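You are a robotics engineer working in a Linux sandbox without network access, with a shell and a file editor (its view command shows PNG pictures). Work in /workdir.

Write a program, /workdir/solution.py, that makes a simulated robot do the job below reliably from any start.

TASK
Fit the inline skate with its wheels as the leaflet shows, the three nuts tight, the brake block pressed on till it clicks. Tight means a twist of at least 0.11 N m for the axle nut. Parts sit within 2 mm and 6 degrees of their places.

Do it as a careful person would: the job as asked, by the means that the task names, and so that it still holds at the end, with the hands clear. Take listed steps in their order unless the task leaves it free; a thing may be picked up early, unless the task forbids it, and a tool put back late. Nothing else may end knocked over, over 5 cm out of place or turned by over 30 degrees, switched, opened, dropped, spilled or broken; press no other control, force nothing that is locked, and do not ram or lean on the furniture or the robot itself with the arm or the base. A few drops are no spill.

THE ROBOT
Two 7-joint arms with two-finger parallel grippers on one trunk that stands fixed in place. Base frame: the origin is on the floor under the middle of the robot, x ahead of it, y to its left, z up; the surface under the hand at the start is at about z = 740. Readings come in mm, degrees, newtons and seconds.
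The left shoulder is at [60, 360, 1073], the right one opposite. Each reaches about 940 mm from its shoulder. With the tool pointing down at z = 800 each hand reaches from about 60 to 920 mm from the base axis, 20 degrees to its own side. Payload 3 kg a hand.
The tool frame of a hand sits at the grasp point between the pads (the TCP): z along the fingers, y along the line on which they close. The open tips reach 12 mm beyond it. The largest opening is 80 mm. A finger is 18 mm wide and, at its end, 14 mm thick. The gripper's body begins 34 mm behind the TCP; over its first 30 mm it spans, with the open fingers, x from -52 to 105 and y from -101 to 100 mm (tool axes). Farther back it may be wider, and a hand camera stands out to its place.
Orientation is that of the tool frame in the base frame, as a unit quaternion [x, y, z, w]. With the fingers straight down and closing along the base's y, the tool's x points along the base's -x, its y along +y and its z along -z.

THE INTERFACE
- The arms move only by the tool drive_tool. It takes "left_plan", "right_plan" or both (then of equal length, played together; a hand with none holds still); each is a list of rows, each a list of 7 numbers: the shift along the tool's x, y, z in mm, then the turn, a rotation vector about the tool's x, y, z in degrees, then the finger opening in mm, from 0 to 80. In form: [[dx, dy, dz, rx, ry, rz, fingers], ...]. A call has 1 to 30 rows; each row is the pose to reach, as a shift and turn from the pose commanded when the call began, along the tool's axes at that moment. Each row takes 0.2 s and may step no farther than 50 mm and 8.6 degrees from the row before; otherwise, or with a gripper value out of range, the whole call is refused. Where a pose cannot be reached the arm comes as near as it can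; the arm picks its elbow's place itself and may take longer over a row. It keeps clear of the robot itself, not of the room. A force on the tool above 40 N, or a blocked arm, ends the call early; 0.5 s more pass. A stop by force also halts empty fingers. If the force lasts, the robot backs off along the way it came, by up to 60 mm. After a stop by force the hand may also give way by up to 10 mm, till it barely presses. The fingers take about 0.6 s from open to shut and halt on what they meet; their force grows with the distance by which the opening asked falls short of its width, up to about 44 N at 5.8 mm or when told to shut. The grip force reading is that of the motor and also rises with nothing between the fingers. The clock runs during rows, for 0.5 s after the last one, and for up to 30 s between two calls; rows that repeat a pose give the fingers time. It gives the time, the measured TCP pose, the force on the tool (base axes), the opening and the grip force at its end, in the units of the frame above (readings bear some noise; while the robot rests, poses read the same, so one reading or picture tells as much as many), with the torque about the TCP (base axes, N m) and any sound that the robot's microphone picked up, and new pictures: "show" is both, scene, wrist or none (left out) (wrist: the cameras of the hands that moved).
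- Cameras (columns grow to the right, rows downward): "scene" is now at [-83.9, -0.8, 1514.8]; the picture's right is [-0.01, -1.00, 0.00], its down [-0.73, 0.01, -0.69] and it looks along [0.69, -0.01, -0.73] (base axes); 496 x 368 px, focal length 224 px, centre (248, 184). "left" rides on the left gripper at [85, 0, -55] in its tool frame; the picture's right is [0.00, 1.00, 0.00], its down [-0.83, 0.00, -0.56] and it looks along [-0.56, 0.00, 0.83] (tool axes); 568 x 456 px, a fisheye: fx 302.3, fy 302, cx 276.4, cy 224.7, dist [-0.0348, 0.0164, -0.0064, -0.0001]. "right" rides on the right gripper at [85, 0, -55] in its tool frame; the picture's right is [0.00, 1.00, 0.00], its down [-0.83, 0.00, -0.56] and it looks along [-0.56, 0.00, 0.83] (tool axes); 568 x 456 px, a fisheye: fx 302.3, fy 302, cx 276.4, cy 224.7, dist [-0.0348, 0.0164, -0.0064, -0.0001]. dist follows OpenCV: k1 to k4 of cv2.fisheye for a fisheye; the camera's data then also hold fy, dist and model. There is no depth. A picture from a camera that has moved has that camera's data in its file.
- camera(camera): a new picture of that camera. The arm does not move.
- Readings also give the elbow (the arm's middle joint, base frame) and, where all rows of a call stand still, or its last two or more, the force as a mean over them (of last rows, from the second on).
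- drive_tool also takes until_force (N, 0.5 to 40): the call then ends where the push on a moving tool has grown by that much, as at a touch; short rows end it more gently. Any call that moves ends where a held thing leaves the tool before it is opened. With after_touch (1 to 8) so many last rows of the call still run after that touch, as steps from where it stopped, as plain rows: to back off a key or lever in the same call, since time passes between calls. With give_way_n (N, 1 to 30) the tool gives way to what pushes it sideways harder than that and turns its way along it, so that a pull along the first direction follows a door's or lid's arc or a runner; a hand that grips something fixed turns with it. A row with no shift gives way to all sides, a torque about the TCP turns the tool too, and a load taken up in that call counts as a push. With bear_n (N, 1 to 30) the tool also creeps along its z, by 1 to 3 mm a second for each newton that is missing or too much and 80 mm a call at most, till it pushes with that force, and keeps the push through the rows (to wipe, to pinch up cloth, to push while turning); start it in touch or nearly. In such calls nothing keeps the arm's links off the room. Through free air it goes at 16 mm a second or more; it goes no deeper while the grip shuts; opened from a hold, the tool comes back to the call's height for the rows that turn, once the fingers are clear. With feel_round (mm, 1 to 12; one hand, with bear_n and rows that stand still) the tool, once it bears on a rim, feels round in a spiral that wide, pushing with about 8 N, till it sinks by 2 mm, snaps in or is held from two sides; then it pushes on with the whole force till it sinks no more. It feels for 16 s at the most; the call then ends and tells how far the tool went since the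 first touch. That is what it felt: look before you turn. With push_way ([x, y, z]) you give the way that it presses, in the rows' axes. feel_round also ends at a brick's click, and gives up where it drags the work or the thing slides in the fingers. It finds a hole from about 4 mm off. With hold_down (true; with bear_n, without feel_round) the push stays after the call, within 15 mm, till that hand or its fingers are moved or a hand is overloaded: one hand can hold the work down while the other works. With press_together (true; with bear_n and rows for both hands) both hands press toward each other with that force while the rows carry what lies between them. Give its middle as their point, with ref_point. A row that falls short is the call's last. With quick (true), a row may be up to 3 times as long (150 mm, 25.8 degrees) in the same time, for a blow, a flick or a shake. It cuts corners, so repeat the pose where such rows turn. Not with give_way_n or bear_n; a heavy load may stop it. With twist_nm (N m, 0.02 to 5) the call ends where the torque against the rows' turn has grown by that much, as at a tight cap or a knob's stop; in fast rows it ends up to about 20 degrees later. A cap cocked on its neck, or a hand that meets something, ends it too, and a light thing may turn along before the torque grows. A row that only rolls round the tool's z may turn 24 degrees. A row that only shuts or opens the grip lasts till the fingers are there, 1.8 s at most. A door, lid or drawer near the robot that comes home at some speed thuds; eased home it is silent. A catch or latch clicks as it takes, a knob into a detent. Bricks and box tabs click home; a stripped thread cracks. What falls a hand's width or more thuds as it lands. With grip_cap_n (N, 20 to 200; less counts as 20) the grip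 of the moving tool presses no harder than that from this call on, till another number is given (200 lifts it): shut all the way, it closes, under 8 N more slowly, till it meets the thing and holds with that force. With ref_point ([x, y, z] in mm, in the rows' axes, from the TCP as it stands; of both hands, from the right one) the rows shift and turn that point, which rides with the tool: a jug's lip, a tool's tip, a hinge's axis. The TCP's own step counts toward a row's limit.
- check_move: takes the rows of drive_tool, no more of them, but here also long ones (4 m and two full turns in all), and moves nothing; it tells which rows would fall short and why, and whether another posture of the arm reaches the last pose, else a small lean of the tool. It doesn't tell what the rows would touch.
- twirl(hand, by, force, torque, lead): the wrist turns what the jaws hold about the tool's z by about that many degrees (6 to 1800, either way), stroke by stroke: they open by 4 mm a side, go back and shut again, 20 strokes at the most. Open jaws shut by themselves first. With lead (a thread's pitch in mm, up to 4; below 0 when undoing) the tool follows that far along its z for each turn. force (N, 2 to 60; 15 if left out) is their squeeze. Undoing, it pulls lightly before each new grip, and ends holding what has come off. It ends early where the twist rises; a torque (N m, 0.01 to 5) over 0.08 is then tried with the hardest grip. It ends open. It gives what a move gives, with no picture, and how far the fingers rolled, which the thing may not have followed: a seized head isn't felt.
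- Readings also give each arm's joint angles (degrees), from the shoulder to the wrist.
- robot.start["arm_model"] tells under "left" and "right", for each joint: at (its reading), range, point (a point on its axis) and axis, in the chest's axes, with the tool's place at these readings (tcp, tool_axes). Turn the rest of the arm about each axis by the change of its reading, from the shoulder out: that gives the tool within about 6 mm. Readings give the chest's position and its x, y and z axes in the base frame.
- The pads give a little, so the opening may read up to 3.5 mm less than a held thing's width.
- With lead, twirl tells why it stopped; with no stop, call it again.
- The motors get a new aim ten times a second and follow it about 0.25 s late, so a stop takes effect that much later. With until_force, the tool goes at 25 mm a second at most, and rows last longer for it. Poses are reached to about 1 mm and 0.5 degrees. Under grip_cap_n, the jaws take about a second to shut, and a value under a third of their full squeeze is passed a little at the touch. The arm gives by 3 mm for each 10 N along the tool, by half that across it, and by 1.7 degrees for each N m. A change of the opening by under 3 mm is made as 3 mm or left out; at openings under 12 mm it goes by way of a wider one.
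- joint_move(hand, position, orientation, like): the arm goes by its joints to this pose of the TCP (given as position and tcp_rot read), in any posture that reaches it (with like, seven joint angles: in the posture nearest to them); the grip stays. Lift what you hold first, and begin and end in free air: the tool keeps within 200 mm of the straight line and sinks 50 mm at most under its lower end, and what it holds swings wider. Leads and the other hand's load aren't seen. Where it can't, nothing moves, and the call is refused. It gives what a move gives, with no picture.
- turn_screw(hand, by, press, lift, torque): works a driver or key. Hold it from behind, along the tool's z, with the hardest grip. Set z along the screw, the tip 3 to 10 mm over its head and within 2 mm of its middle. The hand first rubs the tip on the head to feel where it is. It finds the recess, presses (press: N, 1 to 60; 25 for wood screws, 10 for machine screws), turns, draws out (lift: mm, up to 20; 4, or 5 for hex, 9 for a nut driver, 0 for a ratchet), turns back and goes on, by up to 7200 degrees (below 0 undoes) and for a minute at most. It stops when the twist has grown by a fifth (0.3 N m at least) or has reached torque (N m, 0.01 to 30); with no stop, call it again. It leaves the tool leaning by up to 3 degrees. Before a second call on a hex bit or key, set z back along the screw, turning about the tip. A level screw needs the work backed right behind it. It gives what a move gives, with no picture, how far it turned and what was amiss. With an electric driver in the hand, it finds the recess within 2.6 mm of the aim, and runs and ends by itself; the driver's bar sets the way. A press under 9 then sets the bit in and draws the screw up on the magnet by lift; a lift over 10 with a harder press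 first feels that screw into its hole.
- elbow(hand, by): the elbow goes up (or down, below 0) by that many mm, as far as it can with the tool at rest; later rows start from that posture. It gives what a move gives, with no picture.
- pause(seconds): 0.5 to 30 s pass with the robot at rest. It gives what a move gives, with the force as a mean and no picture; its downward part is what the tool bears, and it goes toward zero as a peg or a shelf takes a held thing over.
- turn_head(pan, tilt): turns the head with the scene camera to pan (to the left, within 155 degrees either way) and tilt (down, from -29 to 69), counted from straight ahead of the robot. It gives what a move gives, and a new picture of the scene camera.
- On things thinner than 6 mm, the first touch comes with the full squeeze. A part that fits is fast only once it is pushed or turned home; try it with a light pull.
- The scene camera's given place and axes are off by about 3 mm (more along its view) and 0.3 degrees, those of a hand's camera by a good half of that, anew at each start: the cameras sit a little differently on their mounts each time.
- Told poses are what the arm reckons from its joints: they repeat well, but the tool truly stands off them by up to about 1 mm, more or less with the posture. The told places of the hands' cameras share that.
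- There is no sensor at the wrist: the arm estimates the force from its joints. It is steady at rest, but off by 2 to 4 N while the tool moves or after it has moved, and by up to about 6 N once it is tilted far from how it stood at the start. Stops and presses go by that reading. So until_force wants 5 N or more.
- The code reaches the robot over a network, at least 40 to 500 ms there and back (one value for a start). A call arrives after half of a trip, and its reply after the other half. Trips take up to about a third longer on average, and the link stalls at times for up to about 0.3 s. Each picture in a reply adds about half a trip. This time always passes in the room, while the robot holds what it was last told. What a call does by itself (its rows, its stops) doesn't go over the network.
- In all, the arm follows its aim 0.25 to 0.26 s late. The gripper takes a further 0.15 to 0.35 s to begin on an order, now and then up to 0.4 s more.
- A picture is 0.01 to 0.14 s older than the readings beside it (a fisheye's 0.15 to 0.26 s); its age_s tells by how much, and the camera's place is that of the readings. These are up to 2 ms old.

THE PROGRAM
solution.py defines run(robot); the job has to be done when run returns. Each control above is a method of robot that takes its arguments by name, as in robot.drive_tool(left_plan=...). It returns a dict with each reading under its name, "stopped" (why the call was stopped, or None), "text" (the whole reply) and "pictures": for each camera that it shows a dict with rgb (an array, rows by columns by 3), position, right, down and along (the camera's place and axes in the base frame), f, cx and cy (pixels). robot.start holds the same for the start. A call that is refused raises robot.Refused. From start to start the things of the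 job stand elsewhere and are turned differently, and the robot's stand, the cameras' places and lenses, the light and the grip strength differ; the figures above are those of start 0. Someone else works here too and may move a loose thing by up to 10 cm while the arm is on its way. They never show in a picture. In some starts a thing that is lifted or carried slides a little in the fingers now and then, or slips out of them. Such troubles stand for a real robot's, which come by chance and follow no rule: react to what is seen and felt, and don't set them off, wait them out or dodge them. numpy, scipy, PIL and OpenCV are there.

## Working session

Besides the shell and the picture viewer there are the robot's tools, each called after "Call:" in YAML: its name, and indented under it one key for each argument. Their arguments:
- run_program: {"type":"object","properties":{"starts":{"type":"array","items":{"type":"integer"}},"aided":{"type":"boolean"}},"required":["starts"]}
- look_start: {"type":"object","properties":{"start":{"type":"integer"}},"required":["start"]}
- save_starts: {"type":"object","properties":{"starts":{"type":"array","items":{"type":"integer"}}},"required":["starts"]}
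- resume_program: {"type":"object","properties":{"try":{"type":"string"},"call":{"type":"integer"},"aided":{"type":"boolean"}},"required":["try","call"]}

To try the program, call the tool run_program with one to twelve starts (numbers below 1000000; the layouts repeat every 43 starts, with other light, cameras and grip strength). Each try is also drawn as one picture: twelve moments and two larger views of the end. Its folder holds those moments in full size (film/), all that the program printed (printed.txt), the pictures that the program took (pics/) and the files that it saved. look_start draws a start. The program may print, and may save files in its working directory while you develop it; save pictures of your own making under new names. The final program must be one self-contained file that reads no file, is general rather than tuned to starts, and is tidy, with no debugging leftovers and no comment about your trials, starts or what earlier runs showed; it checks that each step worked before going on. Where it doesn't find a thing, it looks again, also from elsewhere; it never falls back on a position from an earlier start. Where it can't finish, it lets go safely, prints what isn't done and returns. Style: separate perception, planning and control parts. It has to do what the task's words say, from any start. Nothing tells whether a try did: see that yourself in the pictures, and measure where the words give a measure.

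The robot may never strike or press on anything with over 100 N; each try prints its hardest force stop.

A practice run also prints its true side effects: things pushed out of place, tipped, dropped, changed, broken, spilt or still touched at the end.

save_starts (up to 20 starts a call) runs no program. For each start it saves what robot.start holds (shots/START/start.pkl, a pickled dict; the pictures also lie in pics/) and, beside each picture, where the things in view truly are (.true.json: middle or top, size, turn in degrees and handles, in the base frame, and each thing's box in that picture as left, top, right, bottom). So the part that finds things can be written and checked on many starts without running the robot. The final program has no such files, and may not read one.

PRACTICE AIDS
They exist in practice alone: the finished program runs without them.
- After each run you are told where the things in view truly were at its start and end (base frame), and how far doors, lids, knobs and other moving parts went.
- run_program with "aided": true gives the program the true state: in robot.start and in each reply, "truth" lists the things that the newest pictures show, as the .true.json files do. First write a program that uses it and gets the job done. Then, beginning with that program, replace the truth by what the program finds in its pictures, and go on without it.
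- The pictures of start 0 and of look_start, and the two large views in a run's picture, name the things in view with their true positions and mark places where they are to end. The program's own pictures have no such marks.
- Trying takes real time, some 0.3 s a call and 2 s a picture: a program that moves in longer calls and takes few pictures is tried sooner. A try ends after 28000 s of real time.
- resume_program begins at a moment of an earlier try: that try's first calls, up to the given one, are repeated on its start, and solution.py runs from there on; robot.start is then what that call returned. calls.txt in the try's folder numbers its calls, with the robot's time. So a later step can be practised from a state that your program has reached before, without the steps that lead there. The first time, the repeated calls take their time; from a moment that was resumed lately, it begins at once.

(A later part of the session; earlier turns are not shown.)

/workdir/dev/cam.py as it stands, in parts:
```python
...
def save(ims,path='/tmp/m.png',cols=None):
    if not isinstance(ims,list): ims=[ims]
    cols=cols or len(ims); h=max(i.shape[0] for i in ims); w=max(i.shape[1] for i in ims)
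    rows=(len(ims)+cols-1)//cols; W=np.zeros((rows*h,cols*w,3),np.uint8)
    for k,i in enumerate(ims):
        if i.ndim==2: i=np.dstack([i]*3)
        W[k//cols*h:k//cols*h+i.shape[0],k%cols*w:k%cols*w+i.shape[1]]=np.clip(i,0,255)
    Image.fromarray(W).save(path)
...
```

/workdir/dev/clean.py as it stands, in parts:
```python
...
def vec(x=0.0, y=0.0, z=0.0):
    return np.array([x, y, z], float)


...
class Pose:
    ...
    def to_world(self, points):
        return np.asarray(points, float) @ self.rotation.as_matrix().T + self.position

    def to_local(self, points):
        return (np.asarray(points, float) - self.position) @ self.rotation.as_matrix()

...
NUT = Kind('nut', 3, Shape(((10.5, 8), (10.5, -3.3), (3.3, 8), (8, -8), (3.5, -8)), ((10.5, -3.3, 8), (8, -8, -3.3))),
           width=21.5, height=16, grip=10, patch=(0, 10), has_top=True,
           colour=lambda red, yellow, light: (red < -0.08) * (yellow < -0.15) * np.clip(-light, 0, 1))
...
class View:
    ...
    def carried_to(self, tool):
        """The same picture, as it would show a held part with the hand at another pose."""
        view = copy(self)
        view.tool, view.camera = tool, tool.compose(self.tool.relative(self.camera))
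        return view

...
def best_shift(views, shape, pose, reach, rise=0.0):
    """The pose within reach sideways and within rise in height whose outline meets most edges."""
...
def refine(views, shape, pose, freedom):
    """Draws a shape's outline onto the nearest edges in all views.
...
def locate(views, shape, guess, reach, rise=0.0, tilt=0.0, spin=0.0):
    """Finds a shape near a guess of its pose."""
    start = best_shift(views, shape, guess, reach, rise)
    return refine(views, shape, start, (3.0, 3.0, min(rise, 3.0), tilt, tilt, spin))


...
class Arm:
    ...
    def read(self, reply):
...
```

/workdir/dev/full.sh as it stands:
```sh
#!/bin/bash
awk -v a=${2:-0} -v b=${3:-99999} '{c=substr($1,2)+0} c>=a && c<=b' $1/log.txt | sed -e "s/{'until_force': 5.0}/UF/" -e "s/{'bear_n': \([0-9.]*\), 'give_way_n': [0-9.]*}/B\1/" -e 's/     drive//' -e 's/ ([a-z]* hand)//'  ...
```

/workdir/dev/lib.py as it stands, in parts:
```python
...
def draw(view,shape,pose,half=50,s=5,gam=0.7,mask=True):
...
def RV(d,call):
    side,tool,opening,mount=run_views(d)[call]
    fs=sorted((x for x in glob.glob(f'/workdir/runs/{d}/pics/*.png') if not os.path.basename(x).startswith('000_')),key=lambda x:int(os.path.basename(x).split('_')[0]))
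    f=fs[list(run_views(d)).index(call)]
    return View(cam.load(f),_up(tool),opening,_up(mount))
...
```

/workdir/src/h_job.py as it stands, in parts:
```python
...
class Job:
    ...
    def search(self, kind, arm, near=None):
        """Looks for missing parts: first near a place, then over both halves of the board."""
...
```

```bash
cd /workdir; for s in 89 90; do echo == $s; grep -n "=====" runs/025_start$s/log.txt | tail -3; done; cat dev/diagA.py; ls runs/026_start100; tail -20 runs/026_start100/log.txt | cut -c1-200
```

```text
== 89
533:[480 779s] ===== washer toe axle real 31 min
577:[520 842s] ===== washer heel axle real 33 min
666:[602 966s] ===== nut middle axle real 39 min
== 90
707:[641 943s] ===== washer toe axle real 39 min
768:[699 1020s] ===== washer heel axle real 43 min
809:[736 1070s] ===== nut middle axle real 46 min

np.set_printoptions(suppress=True, precision=1, linewidth=220)
def run(robot):
    class P:
        start = robot.start
        def __getattr__(s, n):
            def g(**k):
                r = getattr(robot, n)(**k); s.last = r; return r
            return g
    p = P(); p.last = robot.start
    def show(tag):
        r = p.last
        print(tag, 't', r['t'], np.array(r['left_position']), np.array(r['left_joint angles']), np.array(r['left_elbow']), (r['stopped'] or '')[:100] if 'stopped' in r else '')
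    show('start'); print('right', robot.start['right_joint angles'], robot.start['right_elbow'])
    a = Arm(p, 'left'); a.opening = 0.0
    a.move(a.aim.raised_to(880)); show('up')
    goal = Pose(vec(616, -188, 880), facing_down(0))
    step = a.aim.relative(goal)
    print(robot.check_move(left_plan=[[*step.position.tolist(), 0, 0, 0, 0]])['text'][:700])
    a.move(goal); show('stuck?'); print(p.last['text'][:200])
    r = p.elbow(hand='left', by=300); show('elbow'); print(r['text'][:500]); a.read(r); a.aim = a.tool
    a.move(goal); show('goal')
    r = p.elbow(hand='left', by=300); show('elbow'); a.read(r); a.aim = a.tool
    home = Pose(vec(555, 205, 880), facing_down(0))
    for i in range(3):
        a.move(home); show('home')
        a.move(home.shifted(vec(45, 45, -58)), home.shifted(-100 * UP), home); show('home2')
        a.move(goal); show('goal')
    r = p.elbow(hand='left', by=300); show('elbow'); a.read(r); a.aim = a.tool
    a.move(Pose(PARKING, facing_down())); show('park')
    r = p.elbow(hand='left', by=300); show('elbow'); a.read(r); a.aim = a.tool
    r = p.joint_move(hand='left', position=PARKING.tolist(), orientation=[0, 1, 0, 0], like=[18, -20, 0, 140, 0, 60, 18]); show('jm'); print(r['text'][:300])
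calls.txt
film
film.png
pics
printed.txt
solution.pytail: cannot open 'runs/026_start100/log.txt' for reading: No such file or directory
```

```bash
cd /workdir; cat runs/026_start100/printed.txt | cut -c1-260; W=190 dev/full.sh runs/025_start89 600 680
```

```text
start t 571.8 [554.7 205.4 812.7] [ 138.4  -40.3 -124.6  129.   -55.7   40.1   54.4] [ 285.   469.  1284.1] 
right [-25.8, -22.0, 7.9, 153.0, 4.1, 48.6, -21.4] [27.1, -330.9, 1397.1]
up t 573.3 [554.7 205.4 880.5] [ 129.1  -33.9 -112.6  130.7  -46.4   45.3   48.9] [ 247.   468.7 1317.2] 
left hand would fall short: row 1 (row 1: joint 1 at its end (1 is at the shoulder); short by 129.0 mm and 0.0 degrees; another posture of the arm reaches the last pose)
stuck? t 576.1 [597.7 -59.6 879.6] [163.6 -86.2 -91.5  90.2 -86.3  88.5  73.7] [ 386.   369.9 1092. ] 
t: 576.1
left_position: [597.7, -59.6, 879.6]
left_tcp_rot: [0.0, 1.0, 0.001, 0.001]
left_ft_force: [-2.6, 0.5, 0.1]
left_torque: [-0.18, -0.44, -0.15]
left_grip_width: 20.7
left_grasp_force: 34.1
lef
elbow t 577.2 [597.3 -60.  879.7] [163.6 -86.2 -91.6  90.2 -86.2  88.4  74.1] [ 386.   369.9 1092. ] 
t: 577.2
left_position: [597.3, -60.0, 879.7]
left_tcp_rot: [-0.004, 1.0, 0.0, 0.0]
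left_ft_force: [-2.7, 0.4, 0.1]
left_torque: [-0.13, -0.42, -0.17]
left_grip_width: 20.7
left_grasp_force: 33.8
left_joint angles: [163.6, -86.2, -91.6, 90.2, -86.2, 88.4, 74.1]
left_elbow: [386.0, 369.9, 1092.0]
left hand out of reach, approached as far as the arm can: row 1
right_position: [431.9, -480.6, 999.2]
right_tcp_rot: [-0.003, 1.0, 0.0, 0.003]
right_ft_force: [2.0, -2.0, -0.7]
right_torque: [0.23, 0.21
goal t 578.2 [597.4 -60.  879.7] [163.6 -86.2 -91.6  90.2 -86.2  88.5  74.1] [ 386.   369.9 1092. ] 
elbow t 579.4 [597.4 -59.9 879.7] [163.6 -86.2 -91.6  90.2 -86.2  88.5  74.1] [ 386.   369.9 1092. ] 
home t 581.6 [556.5 205.3 880.2] [118.5 -81.8 -91.  126.7 -84.   84.4  64.7] [ 282.1  596.1 1117.2] 
home2 t 584.0 [555.8 204.5 880.7] [118.6 -78.1 -92.2 126.8 -81.7  81.3  64.4] [ 281.   593.1 1135.1] 
goal t 586.4 [596.4 -61.2 880. ] [163.8 -87.7 -90.2  90.2 -87.8  89.9  73.8] [ 386.   369.  1085.2] 
home t 588.7 [554.4 204.7 879.6] [118.4 -79.9 -91.7 127.1 -83.   82.7  64.8] [ 280.   594.9 1125.9] 
home2 t 591.1 [554.8 205.2 880.1] [118.4 -76.4 -92.9 127.1 -80.7  79.7  64.3] [ 279.  592. 1143.] 
goal t 593.5 [596.4 -60.9 879.9] [163.8 -84.3 -93.1  90.3 -84.4  87.   73.6] [ 385.1  369.  1100.1] 
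home t 595.9 [553.6 205.1 879.4] [118.  -79.8 -91.8 127.3 -82.7  82.2  64.8] [ 278.8  596.  1126. ] 
home2 t 598.4 [553.9 204.5 879.5] [118.3 -76.1 -93.  127.4 -80.4  79.   64.4] [ 278.   592.3 1145. ] 
goal t 600.7 [597.2 -61.8 880.1] [163.7 -86.2 -91.6  90.1 -86.1  88.2  73.8] [ 386.   369.1 1092.1] 
elbow t 601.8 [597.3 -61.6 880.1] [163.7 -86.2 -91.6  90.1 -86.1  88.2  73.8] [ 386.   369.1 1092.1] 
park t 605.4 [ 427.3  480.1 1000.2] [ 63.1 -80.1 -69.  147.  -67.1  92.7  32.4] [ -10.   668.1 1156. ] 
elbow t 608.1 [ 427.8  479.7 1000.1] [  3.6 -24.3 -22.1 153.4 -11.6  49.8  -9.1] [   2.   394.8 1391.9] 
jm t 609.1 [ 429.8  480.5 1000. ] [  5.3 -24.1 -23.7 153.  -12.4  49.8  -8.4] [   3.1  398.9 1392. ] 
t: 609.1
left_position: [429.8, 480.5, 1000.0]
left_tcp_rot: [0.0, 1.0, 0.0, 0.001]
left_ft_force: [-2.8, 1.3, 0.5]
left_torque: [-0.21, -0.37, -0.1]
left_grip_width: 20.1
left_grasp_force: 34.4
left_joint angles: [5.3, -24.1, -23.7, 153.0, -12.4, 49.8, -8.4]
left_elbow: [3.1, 398.9, 1392.0]
right_p
[600 962s] l 3  [696.   29.1 848.2] h0.0 t0.1 w 16.9 F [0. 1. 2.]  
[601 964s] l 8 UF [696.2  29.2 830.1] h0.0 t0.1 w 16.9 F [-1.  2.  2.] row 8: TOUCH 
[601 964s] try_on washer ok=True height -14.0 (seat -13.6) 
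[602 966s] l 2  [696.1  29.2 830.1] h0.0 t0.1 w 22.9 F [-2.  2.  2.]  
[602 966s] ===== nut middle axle real 39 min
[603 969s] l 2  [695.8  29.1 853.6] h0.0 t0.1 w 22.9 F [0. 2. 2.]  
[604 973s] l 16  [ 428.2  478.  1002.7] h0.3 t0.2 w 80.0 F [-1.  1.  1.]  
[605 976s] r 9  [ 628.5 -382.3  822.2] h-0.1 t0.3 w 35.5 F [0. 2. 3.]  
[607 978s] r 4  [ 581.4 -429.4  803.5] h0.0 t0.1 w 35.5 F [2. 1. 2.]  
[608 978s] recognise nut views 2 [ -11.2 -387.8    7.5] tilt 0.0 sup 0.69 n 90 err axle nut [ 1.3 -0.1 -0.9] tilt 0 (1.1s cpu)
[609 981s] r 3  [ 582.9 -428.7  787.1] h0.0 t0.2 w 35.5 F [0. 2. 2.]  
[610 982s] r 2  [ 582.9 -428.7  787.2] h0.0 t0.2 w 35.5 F [0. 2. 2.]  
[611 983s] r 3  [ 583.1 -428.4  787.4] h0.0 t0.1 w 35.5 F [0. 3. 2.]  
[612 985s] r 5 UF [ 582.7 -427.7  769.2] h0.0 t0.1 w 35.5 F [-1.  0.  2.]  
[613 986s] r 2  [ 582.7 -427.8  769.2] h0.0 t0.1 w 20.8 F [-1.  1.  2.]  
[614 988s] r 5  [ 582.9 -427.8  809.7] h0.0 t0.2 w 20.8 F [-1.  2. -1.]  
[615 988s]   locate reach 2.5 [ -10.1 -387.5   48. ] tilt 0.1 sup 0.68 n 46 err axle nut [ 1.4  0.2 -0.4] tilt 0 moved [1. 0. 0.]
[615 988s] check_load views 1 load [-1.53  0.05 10.08] tilt 0.1 yaw -0.0 w 20.8 err axle nut [ 1.4  0.2 -0.4] tilt 0 
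[615 988s] pick nut right ok=True h-0 t0 open 36 exact True rel 0 cost 0.1 
[616 991s] r 11  [715.2 -88.2 877.9] h0.0 t0.1 w 20.8 F [ 1. -1. -2.]  
[618 993s] r 4  [715.6 -12.6 877.9] h0.0 t0.1 w 20.8 F [-1. -1.  2.]  
[619 993s] measure_post middle axle views 2 reach 4 sup 0.51 tip [102.1 -10.3  82. ] 
[620 994s] r 3  [694.  -51.1 855.1] h0.0 t0.1 w 20.8 F [0. 0. 1.]  
[621 996s] r 3  [695.4 -51.2 854.5] h0.1 t0.2 w 20.8 F [ 0. -0.  0.]  
[622 997s] r 3  [695.3 -50.2 854.4] h-0.1 t0.1 w 20.8 F [-0.  2.  3.]  
[623 998s] r 3  [696.  -50.4 855.1] h-0.0 t0.2 w 20.8 F [ 2. -1.  2.]  
[624 1000s] r 3  [695.1 -51.2 854.2] h0.1 t0.5 w 20.8 F [ 0. -1.  3.]  
[625 1002s] r 7 UF [695.8 -50.1 849.8] h0.1 t0.5 w 20.6 F [-0.  0.  1.] row 6: TOUCH 
[626 1003s] r 3  [695.3 -50.5 853.5] h0.1 t0.5 w 20.6 F [-1.  1.  1.]  
[626 1003s] try_on nut ok=False height 9.9 (seat -4.7) 
[627 1004s] r 4  [715.7 -13.1 877.4] h0.1 t0.5 w 20.6 F [0. 0. 1.]  
[629 1006s] r 4  [715.7 -89.4 876.8] h0.1 t0.4 w 20.6 F [1. 0. 1.]  
[630 1006s] measure_post middle axle views 2 reach 4 sup 0.52 tip [102.1 -10.4  81.4] 
[630 1006s]   locate reach 2.5 [126.2 -48.9 115.1] tilt 0.3 sup 0.65 n 86 err axle nut [ 3.9 -0.3 -2.3] tilt 2 moved [3.7 0.1 0. ]
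[630 1006s] check_load views 2 load [-5.21  0.09 10.05] tilt 0.3 yaw 0.1 w 20.6 err axle nut [ 3.9 -0.3 -2.3] tilt 2 
[631 1008s] r 3  [691.3 -50.1 854.6] h0.0 t0.3 w 20.6 F [ 2. -0.  2.]  
[632 1009s] r 3  [692.4 -50.4 853.9] h-0.1 t0.3 w 20.6 F [ 1.  2. -0.]  
[633 1010s] r 3  [691.5 -51.2 853.8] h0.1 t0.3 w 20.6 F [ 1.  1. -0.]  
[634 1012s] r 3  [691.9 -51.1 853.6] h-0.0 t0.3 w 20.6 F [-0.  0.  3.]  
[635 1013s] r 3  [691.5 -50.8 854.2] h-0.2 t0.3 w 20.6 F [0. 1. 2.]  
[636 1015s] r 7 UF [691.5 -51.  849.3] h-0.2 t0.3 w 20.6 F [ 1. -1.  2.] row 5: TOUCH 
[637 1016s] r 3  [691.4 -50.8 853.8] h-0.2 t0.3 w 20.6 F [-0.  1.  2.]  
[637 1016s] try_on nut ok=False height 10.8 (seat -4.7) 
[638 1017s] r 2  [692.7 -50.4 853.5] h-0.2 t0.3 w 20.6 F [-0.  0.  2.]  
[639 1018s] r 3  [693.1 -50.4 854.2] h0.3 t0.5 w 20.6 F [-0.  1.  2.]  
[640 1020s] r 3  [692.6 -50.6 854. ] h-0.1 t0.3 w 20.6 F [2. 0. 2.]  
[641 1022s] r 7 UF [693.2 -50.6 848.4] h-0.2 t0.3 w 20.6 F [ 3. -0.  2.] row 6: TOUCH 
[641 1022s] try_on nut ok=True height 5.4 (seat -4.7) 
[642 1023s] r 2  [692.4 -50.6 847.7] h-0.2 t0.3 w 26.6 F [3. 1. 3.]  
[643 1024s] r 2  [697.  -50.  847.9] h-0.2 t0.4 w 29.5 F [0. 2. 2.]  
[644 1026s] r 2  [697.  -50.  847.9] h-0.2 t0.4 w 29.5 F [0. 2. 2.]  
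[645 1027s] r 3  [697.2 -50.5 847.9] h0.3 t0.3 w 29.5 F [2. 3. 1.]  
[646 1028s] r 3  [696.4 -51.  848.3] h-0.3 t0.3 w 29.5 F [3. 2. 2.]  
[647 1029s] r 3  [696.8 -50.8 849.2] h0.3 t0.5 w 29.5 F [2. 1. 1.]  
[648 1036s] r 24  [696.4 -50.3 847.6] h-42.7 t0.5 w 21.1 F [-1.  1.  1.]  
[649 1043s] r 26  [696.6 -50.1 847.5] h-42.6 t0.6 w 20.6 F [1. 1. 4.]  
[650 1049s] r 26  [697.2 -50.7 846.3] h-42.8 t0.4 w 21.0 F [-0.  2. -1.]  
[651 1056s] r 26  [697.  -50.9 845.8] h-42.6 t0.6 w 21.1 F [1. 4. 2.]  
[652 1063s] r 26  [697.  -50.4 845.2] h-42.7 t0.5 w 20.6 F [ 2. -1.  2.]  
[653 1070s] r 26  [697.2 -50.6 844.7] h-42.7 t0.4 w 21.0 F [0. 0. 1.]  
[654 1077s] r 26  [697.  -50.9 843.8] h-42.8 t0.5 w 21.1 F [2. 1. 2.]  
[655 1084s] r 26  [697.  -50.9 844.3] h-42.9 t0.6 w 20.2 F [0. 0. 6.]  
[656 1086s] r 2  [697.  -51.  843.3] h-42.8 t0.6 w 28.2 F [-0.  1.  2.]  
[657 1090s] r 17  [696.9 -50.5 842.4] h77.5 t0.4 w 28.2 F [1. 0. 1.]  
[658 1117s]     twirl r 0 {'by': 480, 'force': 15, 'torque': 0.22, 'lead': 1.0} [696.5 -50.8 842.2] h29.0 t0.1 w 33.6 F [-1.  2.  4.] the twist at the wrist rose to the torque asked for 
[659 1117s]   rolled 271.0 4 [([697.0, -51.0, 829.0], 67.0)] 
[660 1120s] r 8  [696.5 -50.6 842.5] h77.7 t0.2 w 33.6 F [-0.  0.  1.]  
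[661 1137s]     twirl r 0 {'by': 120, 'force': 15, 'torque': 0.22, 'lead': 1.0} [696.6 -50.  842.7] h-43.8 t0.3 w 33.6 F [ 2. -1.  2.]  
[662 1137s]   rolled 120.0 3 [([696.0, -50.0, 829.0], 67.0)] 
[663 1142s] r 17  [696.4 -50.6 842.6] h77.5 t0.3 w 33.6 F [0. 1. 3.]  
[664 1143s] r 3  [697.4 -51.  842.4] h77.4 t0.2 w 33.6 F [-1.  1.  2.]  
[665 1144s] r 3  [696.3 -51.1 842.7] h77.7 t0.3 w 33.6 F [-0. -0.  1.]  
[666 1146s] r 3  [697.6 -50.5 842.8] h77.3 t0.3 w 33.6 F [ 1. -0.  2.]  
[667 1147s] r 3  [696.6 -50.2 842.7] h77.7 t0.3 w 33.6 F [1. 0. 1.]  
[668 1183s]     twirl r 0 {'by': 480, 'force': 15, 'torque': 0.22, 'lead': 1.0} [696.7 -49.7 842. ] h65.3 t0.9 w 33.6 F [ 1.  2. -0.] the twist at the wrist rose to the torque asked for 
[669 1183s]   rolled 241.0 5 [([696.0, -50.0, 829.0], 67.0)] 
[670 1185s] r 3  [696.6 -51.  841.9] h77.7 t0.1 w 33.6 F [1. 2. 0.]  
[671 1203s]     twirl r 0 {'by': 120, 'force': 15, 'torque': 0.22, 'lead': 1.0} [697.5 -50.8 841.8] h-43.9 t0.5 w 33.6 F [2. 1. 2.]  
[672 1203s]   rolled 120.0 3 [([697.0, -50.0, 829.0], 67.0)] 
[673 1207s] r 17  [697. -51. 842.] h77.7 t0.1 w 33.6 F [1. 1. 2.]  
[674 1243s]     twirl r 0 {'by': 480, 'force': 15, 'torque': 0.22, 'lead': 1.0} [696.3 -50.8 842. ] h65.0 t0.7 w 33.6 F [1. 2. 3.] the twist at the wrist rose to the torque asked for 
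[675 1243s]   rolled 240.0 5 [([696.0, -50.0, 829.0], 67.0)] 
[676 1245s] r 3  [697.3 -50.4 842. ] h77.3 t0.1 w 33.6 F [0. 0. 2.]  
[677 1246s] r 3  [696.3 -51.2 842.7] h77.4 t0.1 w 33.6 F [1. 0. 2.]  
[678 1247s] r 3  [696.6 -50.4 841.5] h77.5 t0.4 w 33.6 F [1. 2. 0.]  
[679 1249s] r 3  [697.  -50.8 841.8] h77.5 t0.3 w 33.6 F [-0.  0.  1.]  
[680 1266s]     twirl r 0 {'by': 120, 'force': 15, 'torque': 0.22, 'lead': 1.0} [696.7 -50.5 841.9] h-44.3 t0.4 w 33.6 F [1. 1. 2.]  
```

```bash
cd /workdir; W=190 dev/full.sh runs/025_start90 735 800
```

```text
[735 1069s] l 8 UF [595.9  28.9 830.5] h-0.5 t0.2 w 15.8 F [ 1. -1.  2.] row 8: TOUCH 
[735 1069s] try_on washer ok=True height -13.9 (seat -13.6) 
[736 1070s] l 2  [595.9  28.9 830.6] h-0.5 t0.2 w 22.8 F [ 1. -1.  2.]  
[736 1070s] ===== nut middle axle real 46 min
[737 1072s] l 2  [595.6  29.  854.8] h-0.5 t0.2 w 22.8 F [ 1. -0. -1.]  
[738 1077s] l 15  [427.5 480.1 997.4] h-0.1 t0.6 w 79.8 F [-0. -2. -1.]  
[739 1079s] r 9  [ 588.4 -298.8  821.9] h0.0 t0.4 w 35.2 F [-1.  1.  1.]  
[741 1081s] r 4  [ 544.  -254.   803.8] h0.0 t0.3 w 35.2 F [-1.  0.  1.]  
[742 1081s] recognise nut views 2 [  51.5 -215.     8.2] tilt 0.0 sup 0.69 n 88 err axle nut [ 0.5 -0.3  0.2] tilt 0 (1.1s cpu)
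[743 1084s] r 3  [ 543.8 -256.2  788. ] h0.0 t0.2 w 35.2 F [-2. -0.  2.]  
[744 1085s] r 2  [ 543.8 -256.2  788. ] h0.0 t0.3 w 35.2 F [-2. -0.  2.]  
[745 1086s] r 3  [ 544.5 -255.6  787.8] h-0.5 t0.3 w 35.2 F [-2.  3.  1.]  
[746 1088s] r 5 UF [ 544.1 -255.3  769.8] h-0.5 t0.3 w 35.2 F [-1. -1.  1.]  
[747 1089s] r 2  [ 544.1 -255.3  769.8] h-0.5 t0.3 w 20.5 F [-1. -1.  1.]  
[748 1091s] r 5  [ 544.1 -255.5  809.6] h-0.5 t0.3 w 20.5 F [-2. -1.  0.]  
[749 1091s]   locate reach 2.5 [  52.1 -215.1   48. ] tilt 0.0 sup 0.51 n 43 err axle nut [ 1.  -0.4 -0. ] tilt 0 moved [ 0.6  0.  -0. ]
[749 1091s] check_load views 1 load [-0.93  0.04  9.64] tilt 0.0 yaw 0.1 w 20.5 err axle nut [ 1.  -0.4 -0. ] tilt 0 
[749 1091s] pick nut right ok=True h-0 t0 open 36 exact True rel 0 cost 0.1 
[750 1093s] r 8  [615.3 -88.8 877.3] h-0.0 t0.2 w 20.5 F [-1.  0.  1.]  
[752 1095s] r 4  [615.5 -12.8 877.4] h-0.0 t0.2 w 20.5 F [-2. -1.  1.]  
[753 1095s] measure_post middle axle views 2 reach 4 sup 0.50 tip [103.  -10.6  82.1] 
[754 1096s] r 3  [594.9 -51.4 854.4] h-0.0 t0.2 w 20.5 F [-2.  0.  1.]  
[755 1097s] r 3  [596.  -51.1 854.4] h-0.1 t0.5 w 20.5 F [-2.  1.  0.]  
[756 1099s] r 7 UF [596.2 -51.  848.4] h-0.1 t0.5 w 20.5 F [-2.  1.  1.] row 5: TOUCH 
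[756 1099s] try_on nut ok=True height 4.6 (seat -4.7) 
[757 1100s] r 2  [596.1 -52.  848.4] h-0.1 t0.5 w 26.5 F [-2. -1. -0.]  
[758 1102s] r 2  [596.1 -52.1 848.4] h-0.1 t0.2 w 29.5 F [-0.  1. -0.]  
[759 1103s] r 2  [596.1 -52.1 848.4] h-0.1 t0.2 w 29.5 F [-1.  1.  0.]  
[760 1104s] r 3  [596.1 -51.1 849.2] h-0.2 t0.3 w 29.5 F [-1.  1.  1.]  
[761 1105s] r 3  [596.9 -51.4 848.9] h-0.2 t0.4 w 29.5 F [-1.  0. -1.]  
[762 1106s] r 3  [596.8 -51.1 848.7] h-0.1 t0.5 w 29.5 F [-1.  1.  2.]  
[763 1113s] r 25  [597.1 -50.3 848.7] h-40.2 t0.6 w 20.8 F [-2.  0.  5.]  
[764 1120s] r 26  [597.  -51.  847.1] h-40.0 t0.6 w 20.4 F [-1.  2.  2.]  
[765 1126s] r 26  [596.9 -50.6 846.2] h-40.2 t0.6 w 20.9 F [0. 2. 2.]  
[766 1134s] r 26  [596.8 -50.6 845.7] h-40.1 t0.6 w 21.0 F [-0.  1.  2.]  
[767 1141s] r 26  [597.1 -51.1 845.9] h-40.2 t0.4 w 20.4 F [ 1. -0.  1.]  
[768 1148s] r 26  [596.7 -50.7 844.3] h-40.1 t0.7 w 20.8 F [-1.  2.  1.]  
[769 1154s] r 26  [597.  -51.3 844.8] h-40.1 t0.6 w 20.8 F [-1.  2.  5.]  
[770 1162s] r 26  [596.9 -50.9 842.7] h-40.1 t0.6 w 20.4 F [-1. -0.  2.]  
[771 1163s] r 2  [596.9 -50.9 842.7] h-40.1 t0.5 w 28.4 F [-0. -0.  2.]  
[772 1167s] r 17  [596.  -51.6 842.4] h80.0 t0.1 w 28.4 F [-2.  1.  1.]  
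[773 1168s] r 3  [596.2 -51.3 842.4] h80.0 t0.4 w 28.4 F [-1.  2.  1.]  
[774 1169s] r 3  [596.7 -51.  843.2] h79.9 t0.2 w 28.4 F [-1.  1.  2.]  
[775 1204s]     twirl r 0 {'by': 480, 'force': 15, 'torque': 0.22, 'lead': 1.0} [596.2 -50.5 844.2] h60.7 t0.2 w 33.8 F [-2.  1.  1.] the twist at the wrist rose to the torque asked for 
[776 1204s]   rolled 235.0 5 [([596.0, -50.0, 829.0], -104.0)] 
[777 1206s] r 4  [596.4 -50.8 844.5] h80.0 t0.3 w 33.8 F [-1. -0.  1.]  
[778 1207s] r 3  [597.4 -50.8 844.4] h80.3 t0.3 w 33.8 F [-1.  1. -0.]  
[779 1208s] r 3  [596.4 -51.3 843.6] h79.6 t0.2 w 33.8 F [-0.  1.  1.]  
[780 1209s] r 3  [596.8 -51.2 843.9] h79.9 t0.4 w 33.8 F [-2.  0.  2.]  
[781 1227s]     twirl r 0 {'by': 120, 'force': 15, 'torque': 0.22, 'lead': 1.0} [597.  -50.1 844. ] h-45.5 t0.5 w 33.0 F [-2.  1.  2.]  
[782 1227s]   rolled 120.0 3 [([597.0, -50.0, 829.0], -104.0)] 
[783 1231s] r 17  [596.5 -51.7 843.8] h80.0 t0.1 w 33.0 F [-0.  0.  0.]  
[784 1232s] r 3  [596.9 -50.8 843.4] h79.6 t0.1 w 33.0 F [-1. -0. -0.]  
[785 1288s]     twirl r 0 {'by': 480, 'force': 15, 'torque': 0.22, 'lead': 1.0} [596.8 -50.1 843.7] h143.4 t0.7 w 32.5 F [-1.  1.  2.] the twist at the wrist rose to the torque asked for 
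[786 1288s]   rolled 272.0 7 [([597.0, -50.0, 829.0], -105.0)] 
[787 1291s] r 10  [596.9 -50.9 843.7] h79.9 t0.2 w 32.5 F [-2.  0.  1.]  
[788 1308s]     twirl r 0 {'by': 120, 'force': 15, 'torque': 0.22, 'lead': 1.0} [595.8 -49.6 844. ] h-46.3 t0.4 w 33.0 F [-2. -0.  0.]  
[789 1308s]   rolled 120.0 3 [([597.0, -50.0, 829.0], -105.0)] 
[790 1312s] r 17  [596.7 -51.8 843.5] h79.9 t0.1 w 33.0 F [-2.  0.  0.]  
[791 1314s] r 3  [596.5 -51.2 843.8] h79.8 t0.1 w 33.0 F [-1.  0.  1.]  
[792 1357s]     twirl r 0 {'by': 480, 'force': 15, 'torque': 0.22, 'lead': 1.0} [596.5 -50.3 844.1] h-46.4 t0.3 w 33.0 F [-1.  0.  0.]  
[793 1357s]   rolled 480.0 5 [([597.0, -50.0, 829.0], -105.0)] 
[794 1361s] r 17  [596.5 -51.4 844.1] h80.2 t0.3 w 33.0 F [-1.  1.  0.]  
[795 1362s] r 3  [596.8 -51.3 844. ] h80.0 t0.2 w 33.0 F [-2.  1.  1.]  
[796 1399s]     twirl r 0 {'by': 480, 'force': 15, 'torque': 0.22, 'lead': 1.0} [596.3 -50.7 843.8] h40.9 t0.5 w 33.1 F [-2.  1.  1.] the twist at the wrist rose to the torque asked for 
[797 1399s]   rolled 195.0 5 [([596.0, -50.0, 829.0], -103.0)] 
[798 1401s] r 6  [596.8 -51.3 843.7] h80.3 t0.1 w 33.1 F [-1.  2.  0.]  
[799 1402s] r 3  [596.5 -51.1 843.6] h79.7 t0.1 w 33.1 F [-0.  1.  1.]  
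[800 1419s]     twirl r 0 {'by': 120, 'force': 15, 'torque': 0.22, 'lead': 1.0} [596.7 -50.6 843.5] h-45.3 t0.2 w 33.0 F [ 0. -0. -0.]  
```

```bash
cd /workdir; for d in runs/02[2345]_*; do [ -f $d/log.txt ] && grep -B2 "try_on nut" $d/log.txt | grep -E "until_force|try_on" | sed -e "s/{'until_force': 5.0}//" -e 's/     drive//' | awk -v d=${d#runs/} '/try_on/{print d, prev, $5,$6,$7; next}{prev=$0}' ; done | cut -c1-150 | head -60
```

```text
024_start44 [534 824s] r 7  [597.3  -0.9 845.7] h-0.3 t0.0 w 20.3 F [ 1. -3. -1.] row 6 (right hand): TOUCH  ok=True height 2.8
024_start44 [577 968s] r 7  [596.7 -81.1 845.7] h-0.1 t0.2 w 21.2 F [-1. -0. -0.] row 6 (right hand): TOUCH  ok=True height 1.5
024_start44 [654 1170s] r 7  [597.9  79.2 845.3] h-0.3 t0.0 w 20.9 F [-1. -1.  0.] row 6 (right hand): TOUCH  ok=True height 2.8
025_start101 [549 841s] r 7  [646.5 -49.6 844.7] h0.2 t0.2 w 21.2 F [ 0.  1. -1.] row 6 (right hand): TOUCH  ok=True height 1.6
025_start101 [597 998s] r 7  [ 646.4 -129.   845.4] h-0.1 t0.1 w 20.6 F [ 0.  2. -1.] row 6 (right hand): TOUCH  ok=True height 1.8
025_start86 [498 765s] r 7  [597.4  -0.7 844.9] h-0.3 t0.0 w 20.9 F [-2.  0. -0.] row 6 (right hand): TOUCH  ok=True height 1.7
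025_start86 [562 1018s] r 7  [595.9 -80.6 845.2] h-0.3 t0.3 w 20.5 F [ 0.  2. -0.] row 6 (right hand): TOUCH  ok=True height 1.9
025_start89 [625 1002s] r 7  [695.8 -50.1 849.8] h0.1 t0.5 w 20.6 F [-0.  0.  1.] row 6 (right hand): TOUCH  ok=False height 9.9
025_start89 [636 1015s] r 7  [691.5 -51.  849.3] h-0.2 t0.3 w 20.6 F [ 1. -1.  2.] row 5 (right hand): TOUCH  ok=False height 10.8
025_start89 [641 1022s] r 7  [693.2 -50.6 848.4] h-0.2 t0.3 w 20.6 F [ 3. -0.  2.] row 6 (right hand): TOUCH  ok=True height 5.4
025_start90 [756 1099s] r 7  [596.2 -51.  848.4] h-0.1 t0.5 w 20.5 F [-2.  1.  1.] row 5 (right hand): TOUCH  ok=True height 4.6
025_start91 [509 849s] r 7  [697.4  -0.9 846.3] h0.2 t0.3 w 20.5 F [ 1.  0. -0.] row 6 (right hand): TOUCH  ok=True height 2.3
025_start91 [601 1176s] r 7  [697.1 -81.3 845.7] h0.0 t0.3 w 20.9 F [-0. -0.  0.] row 6 (right hand): TOUCH  ok=True height 1.7
025_start91 [646 1328s] r 7  [698.3  78.8 846.1] h-0.2 t0.2 w 20.9 F [-1.  0. -1.] row 6 (right hand): TOUCH  ok=True height 1.9
025_start94 [508 873s] r 7  [ 596.6 -100.6  845.1] h-0.1 t0.3 w 20.2 F [1. 1. 2.] row 6 (right hand): TOUCH  ok=True height 1.5
025_start94 [554 1025s] r 7  [ 596.9 -180.6  845.6] h-0.1 t0.0 w 20.7 F [ 2.  1. -1.] row 6 (right hand): TOUCH  ok=True height 1.7
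025_start94 [626 1249s] r 7  [597.6 -20.7 846. ] h0.1 t0.3 w 20.7 F [ 2.  1. -0.] row 6 (right hand): TOUCH  ok=True height 1.8
025_start96 [629 1111s] r 7  [ 696.4 -100.8  844. ] h0.0 t0.0 w 20.8 F [0. 0. 3.] row 6 (right hand): TOUCH  ok=True height 1.1
```

```bash
cd /workdir; cat > /tmp/a.py <<'E'
exec(open('/workdir/dev/lib.py').read())
d='025_start89'
ims=[]
for c in (615,617,619,628,630):
    v=RV(d,c)
    p=Pose(v.tool.to_world(vec(-0.1,0,10.0)))
    ims.append(draw(v,NUT.shape,p,half=50,s=4))
cam.save(ims,cols=3)
E
python3 /tmp/a.py
```

```text
(no output)
```

View /tmp/m.png

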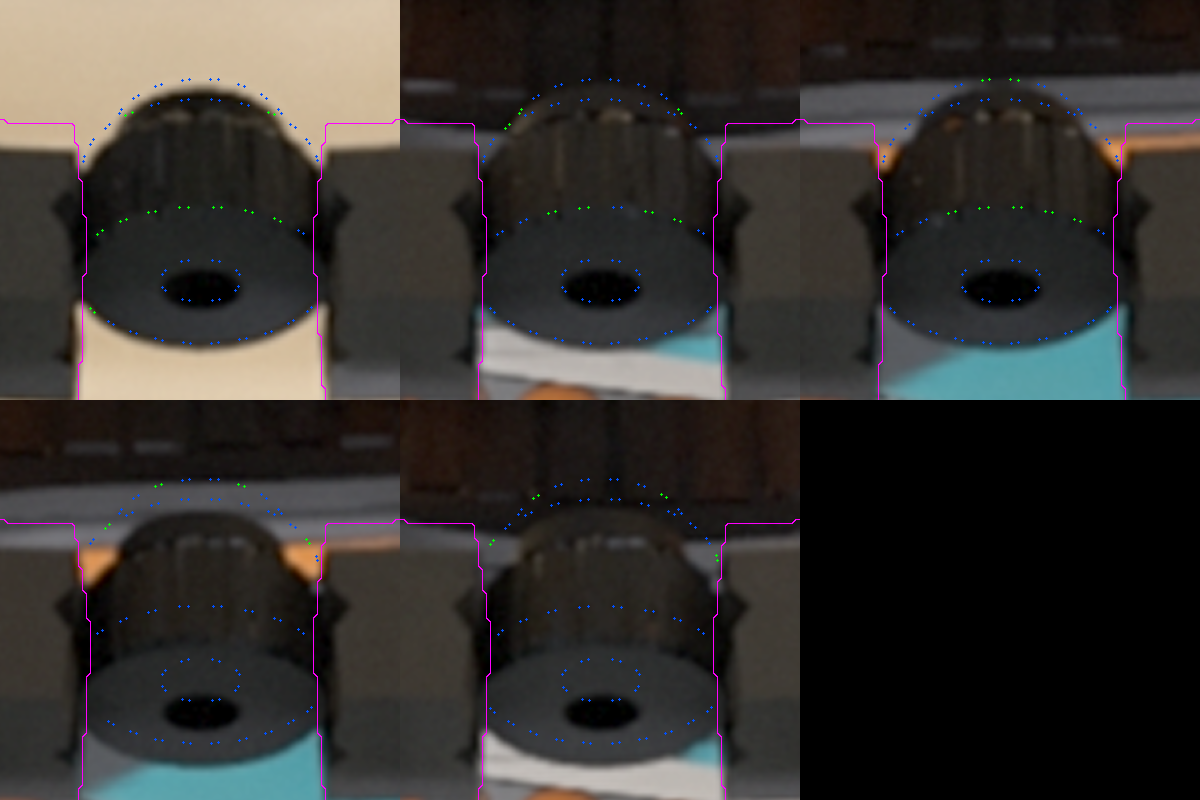

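```bash
cd /workdir; cat > /tmp/a.py <<'E'
exec(open('/workdir/dev/lib.py').read())
d='025_start89'
for cs in ((615,),(617,619),(628,630)):
    vs=[RV(d,c) for c in cs]; tool=vs[-1].tool
    vs=[v.carried_to(tool) for v in vs]
    g=Pose(tool.to_world(vec(-1.53,0,10.08)))
    for name,f in (('level',locate(vs,NUT.shape,g,2.5,0)),('free',locate(vs,NUT.shape,g,0.3,6.0)),('zonly',refine(vs,NUT.shape,best_shift(vs,NUT.shape,g,0.0,6.0),(0.2,0.3,3,0,0,0)))):
        print(cs,name,tool.to_local(f.pose.position),round(f.support,2),f.runs)
E
python3 /tmp/a.py; for d in runs/02[45]_*; do [ -f $d/log.txt ] && grep -E "try_on .* ok=False" $d/log.txt | awk -v d=${d#runs/} '{k=$4; if($4=="lower"||$4=="upper"||$4=="brake")k=$4$5; c[k]++} END{for(k in c) printf "%s %s %d; ", d,k,c[k]; print ""}'; done | grep -v '^$'
```

```text
(615,) level [-1.54  0.04 10.08] 0.68 46
(615,) free [-1.56  0.05 10.09] 0.68 46
(615,) zonly [-1.53  0.03 10.08] 0.67 46
(617, 619) level [-1.62  0.06 10.08] 0.65 92
(617, 619) free [-1.45  0.06  9.97] 0.65 92
(617, 619) zonly [-1.53  0.05 10.02] 0.65 92
(628, 630) level [-5.2   0.07 10.06] 0.62 88
(628, 630) free [-4.68  0.08  9.72] 0.63 86
(628, 630) zonly [-1.57  0.    7.97] 0.42 86
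024_start43 washer 1; 
024_start44 washer 1; 
024_start50 spacer 1; 
024_start53 washer 3; 
025_start101 spacer 2; 025_start101 washer 1; 
025_start89 spacer 1; 025_start89 nut 2; 
025_start90 spacer 15; 
025_start96 washer 3; 
```

```bash
cd /workdir; cat > /tmp/a.py <<'E'
import re,glob,collections,numpy as np
np.set_printoptions(suppress=True,precision=2,linewidth=200)
Z=collections.defaultdict(list)
for f in sorted(glob.glob('/workdir/runs/02[45]_*/log.txt')):
    L=open(f).read().split('\n'); last=None; row=collections.defaultdict(list)
    for l in L:
        m=re.search(r'recognise (\w+(?: block)?) views (\d) \[([^\]]*)\] tilt ([\d.]+) sup ([\d.]+).*?(?:err [a-z ]+\[([^\]]*)\])?( tilt|$)',l)
        if m: last=(m.group(1),np.array(m.group(3).split(),float),float(m.group(4)),float(m.group(5)))
        m=re.search(r'check_load views 1 load \[([^\]]*)\].*err [a-z ]+\[([^\]]*)\]',l)
        if m and last and last[2]<1:
            row[last[0]].append(last[1][2]); Z[last[0]].append(np.r_[last[1][2],np.array(m.group(2).split(),float)])
    print(f.split('/')[-2],' '.join('%s %s'%(k[:3],np.array(v).round(1)) for k,v in row.items() if k in('spacer','washer','bearing')))
for k,v in Z.items():
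    v=np.array(v); print(k,len(v),'err mean',v[:,1:].mean(0),'sd',v[:,1:].std(0),'max',np.abs(v[:,1:]-v[:,1:].mean(0)).max(0))
E
python3 /tmp/a.py
```

```text
024_start43 bea [11.8 11.8 11.2 11.9 11.9 12.1] spa [12.9 12.6 12.1] was [13.]
024_start44 bea [12.  11.8 11.6 11.7 11.9 11.6] spa [13.2 13.3 13.3] was [13.  12.9 13.6]
024_start47 
024_start50 bea [11.   2.  11.6  2.2 11.  11.7  2.6 11.4  2.5 11.4] spa [12.7  3.7 13.1  4.  13. ] was [13.3]
024_start53 bea [11.2 11.2 10.8 11.1 10.5 11.2] spa [13.2 13.   3.8 10.4] was [13.]
024_start58 
025_start100 bea [11.3 10.6 11.1 11.3] spa [13.  12.9 12.9  5.1  4.6]
025_start101 bea [12.2 11.  11.9 11.1 11.9 12. ] spa [13.2 13.2 13.2] was [12.9 13.1 12.5]
025_start86 bea [11.8 11.7 11.6 11.8 11.3 11.8] spa [13.6 12.9 13.1] was [12.9 13.4 13.3]
025_start88 bea [11.3 11.1 10.5 11.1 11.3 11.4] spa [13.1 12.2 13.2] was [10.7]
025_start89 bea [11.6 12.1 11.6 11.5 11.5  4.8 11.9] spa [12.5 13.4  5.5 12.9] was [12.7 12.1  1.4 12.6  0.9  0.2]
025_start90 bea [12.6 12.9 12.3 11.7 12.1 11.4 11.4] spa [14.4 14.2 12.4  5.3] was [13.2 14.4 13.2  0.9  0.8]
025_start91 bea [11.7 11.6 11.5 11.1 11.3 11.5] spa [13.3 12.9 12.9] was [12.7 12.8 12.4]
025_start93 bea [11.1  4.  11.5  3.4 11.7 11.4  3.5 11.6  3.5 11.9] spa [13.7  6.1 12.8  5.3 13. ] was [13.4  1.2 13.1  1.3]
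025_start94 bea [11.9 11.6 11.  11.4 11.6 11.9] spa [12.8 13.2 12.7] was [12.9 13.2 13.1]
025_start96 bea [11.5 11.4 11.8 11.5 10.6 11.9] spa [12.9 13.3  4.8  4.1 13.1] was [13.5 13.7  0.7 13. ]
bearing 92 err mean [-0.09 -0.05  0.37] sd [0.65 0.47 0.61] max [1.81 1.15 1.37]
spacer 53 err mean [-0.26 -0.19  0.36] sd [0.76 0.51 0.83] max [3.16 1.81 2.76]
wheel 46 err mean [-0.46 -0.17  0.56] sd [0.76 0.59 0.53] max [2.04 1.47 1.06]
plate 13 err mean [-0.03  1.   -0.35] sd [0.51 0.76 0.56] max [1.27 1.4  1.15]
washer 38 err mean [-0.16 -0.07  0.13] sd [0.56 0.46 0.77] max [1.46 1.13 1.93]
nut 18 err mean [ 0.78 -0.08  0.03] sd [0.51 0.41 0.44] max [1.22 0.92 1.13]
brake block 4 err mean [ 0.53  1.78 -0.25] sd [0.86 0.32 0.62] max [1.33 0.48 1.05]
```

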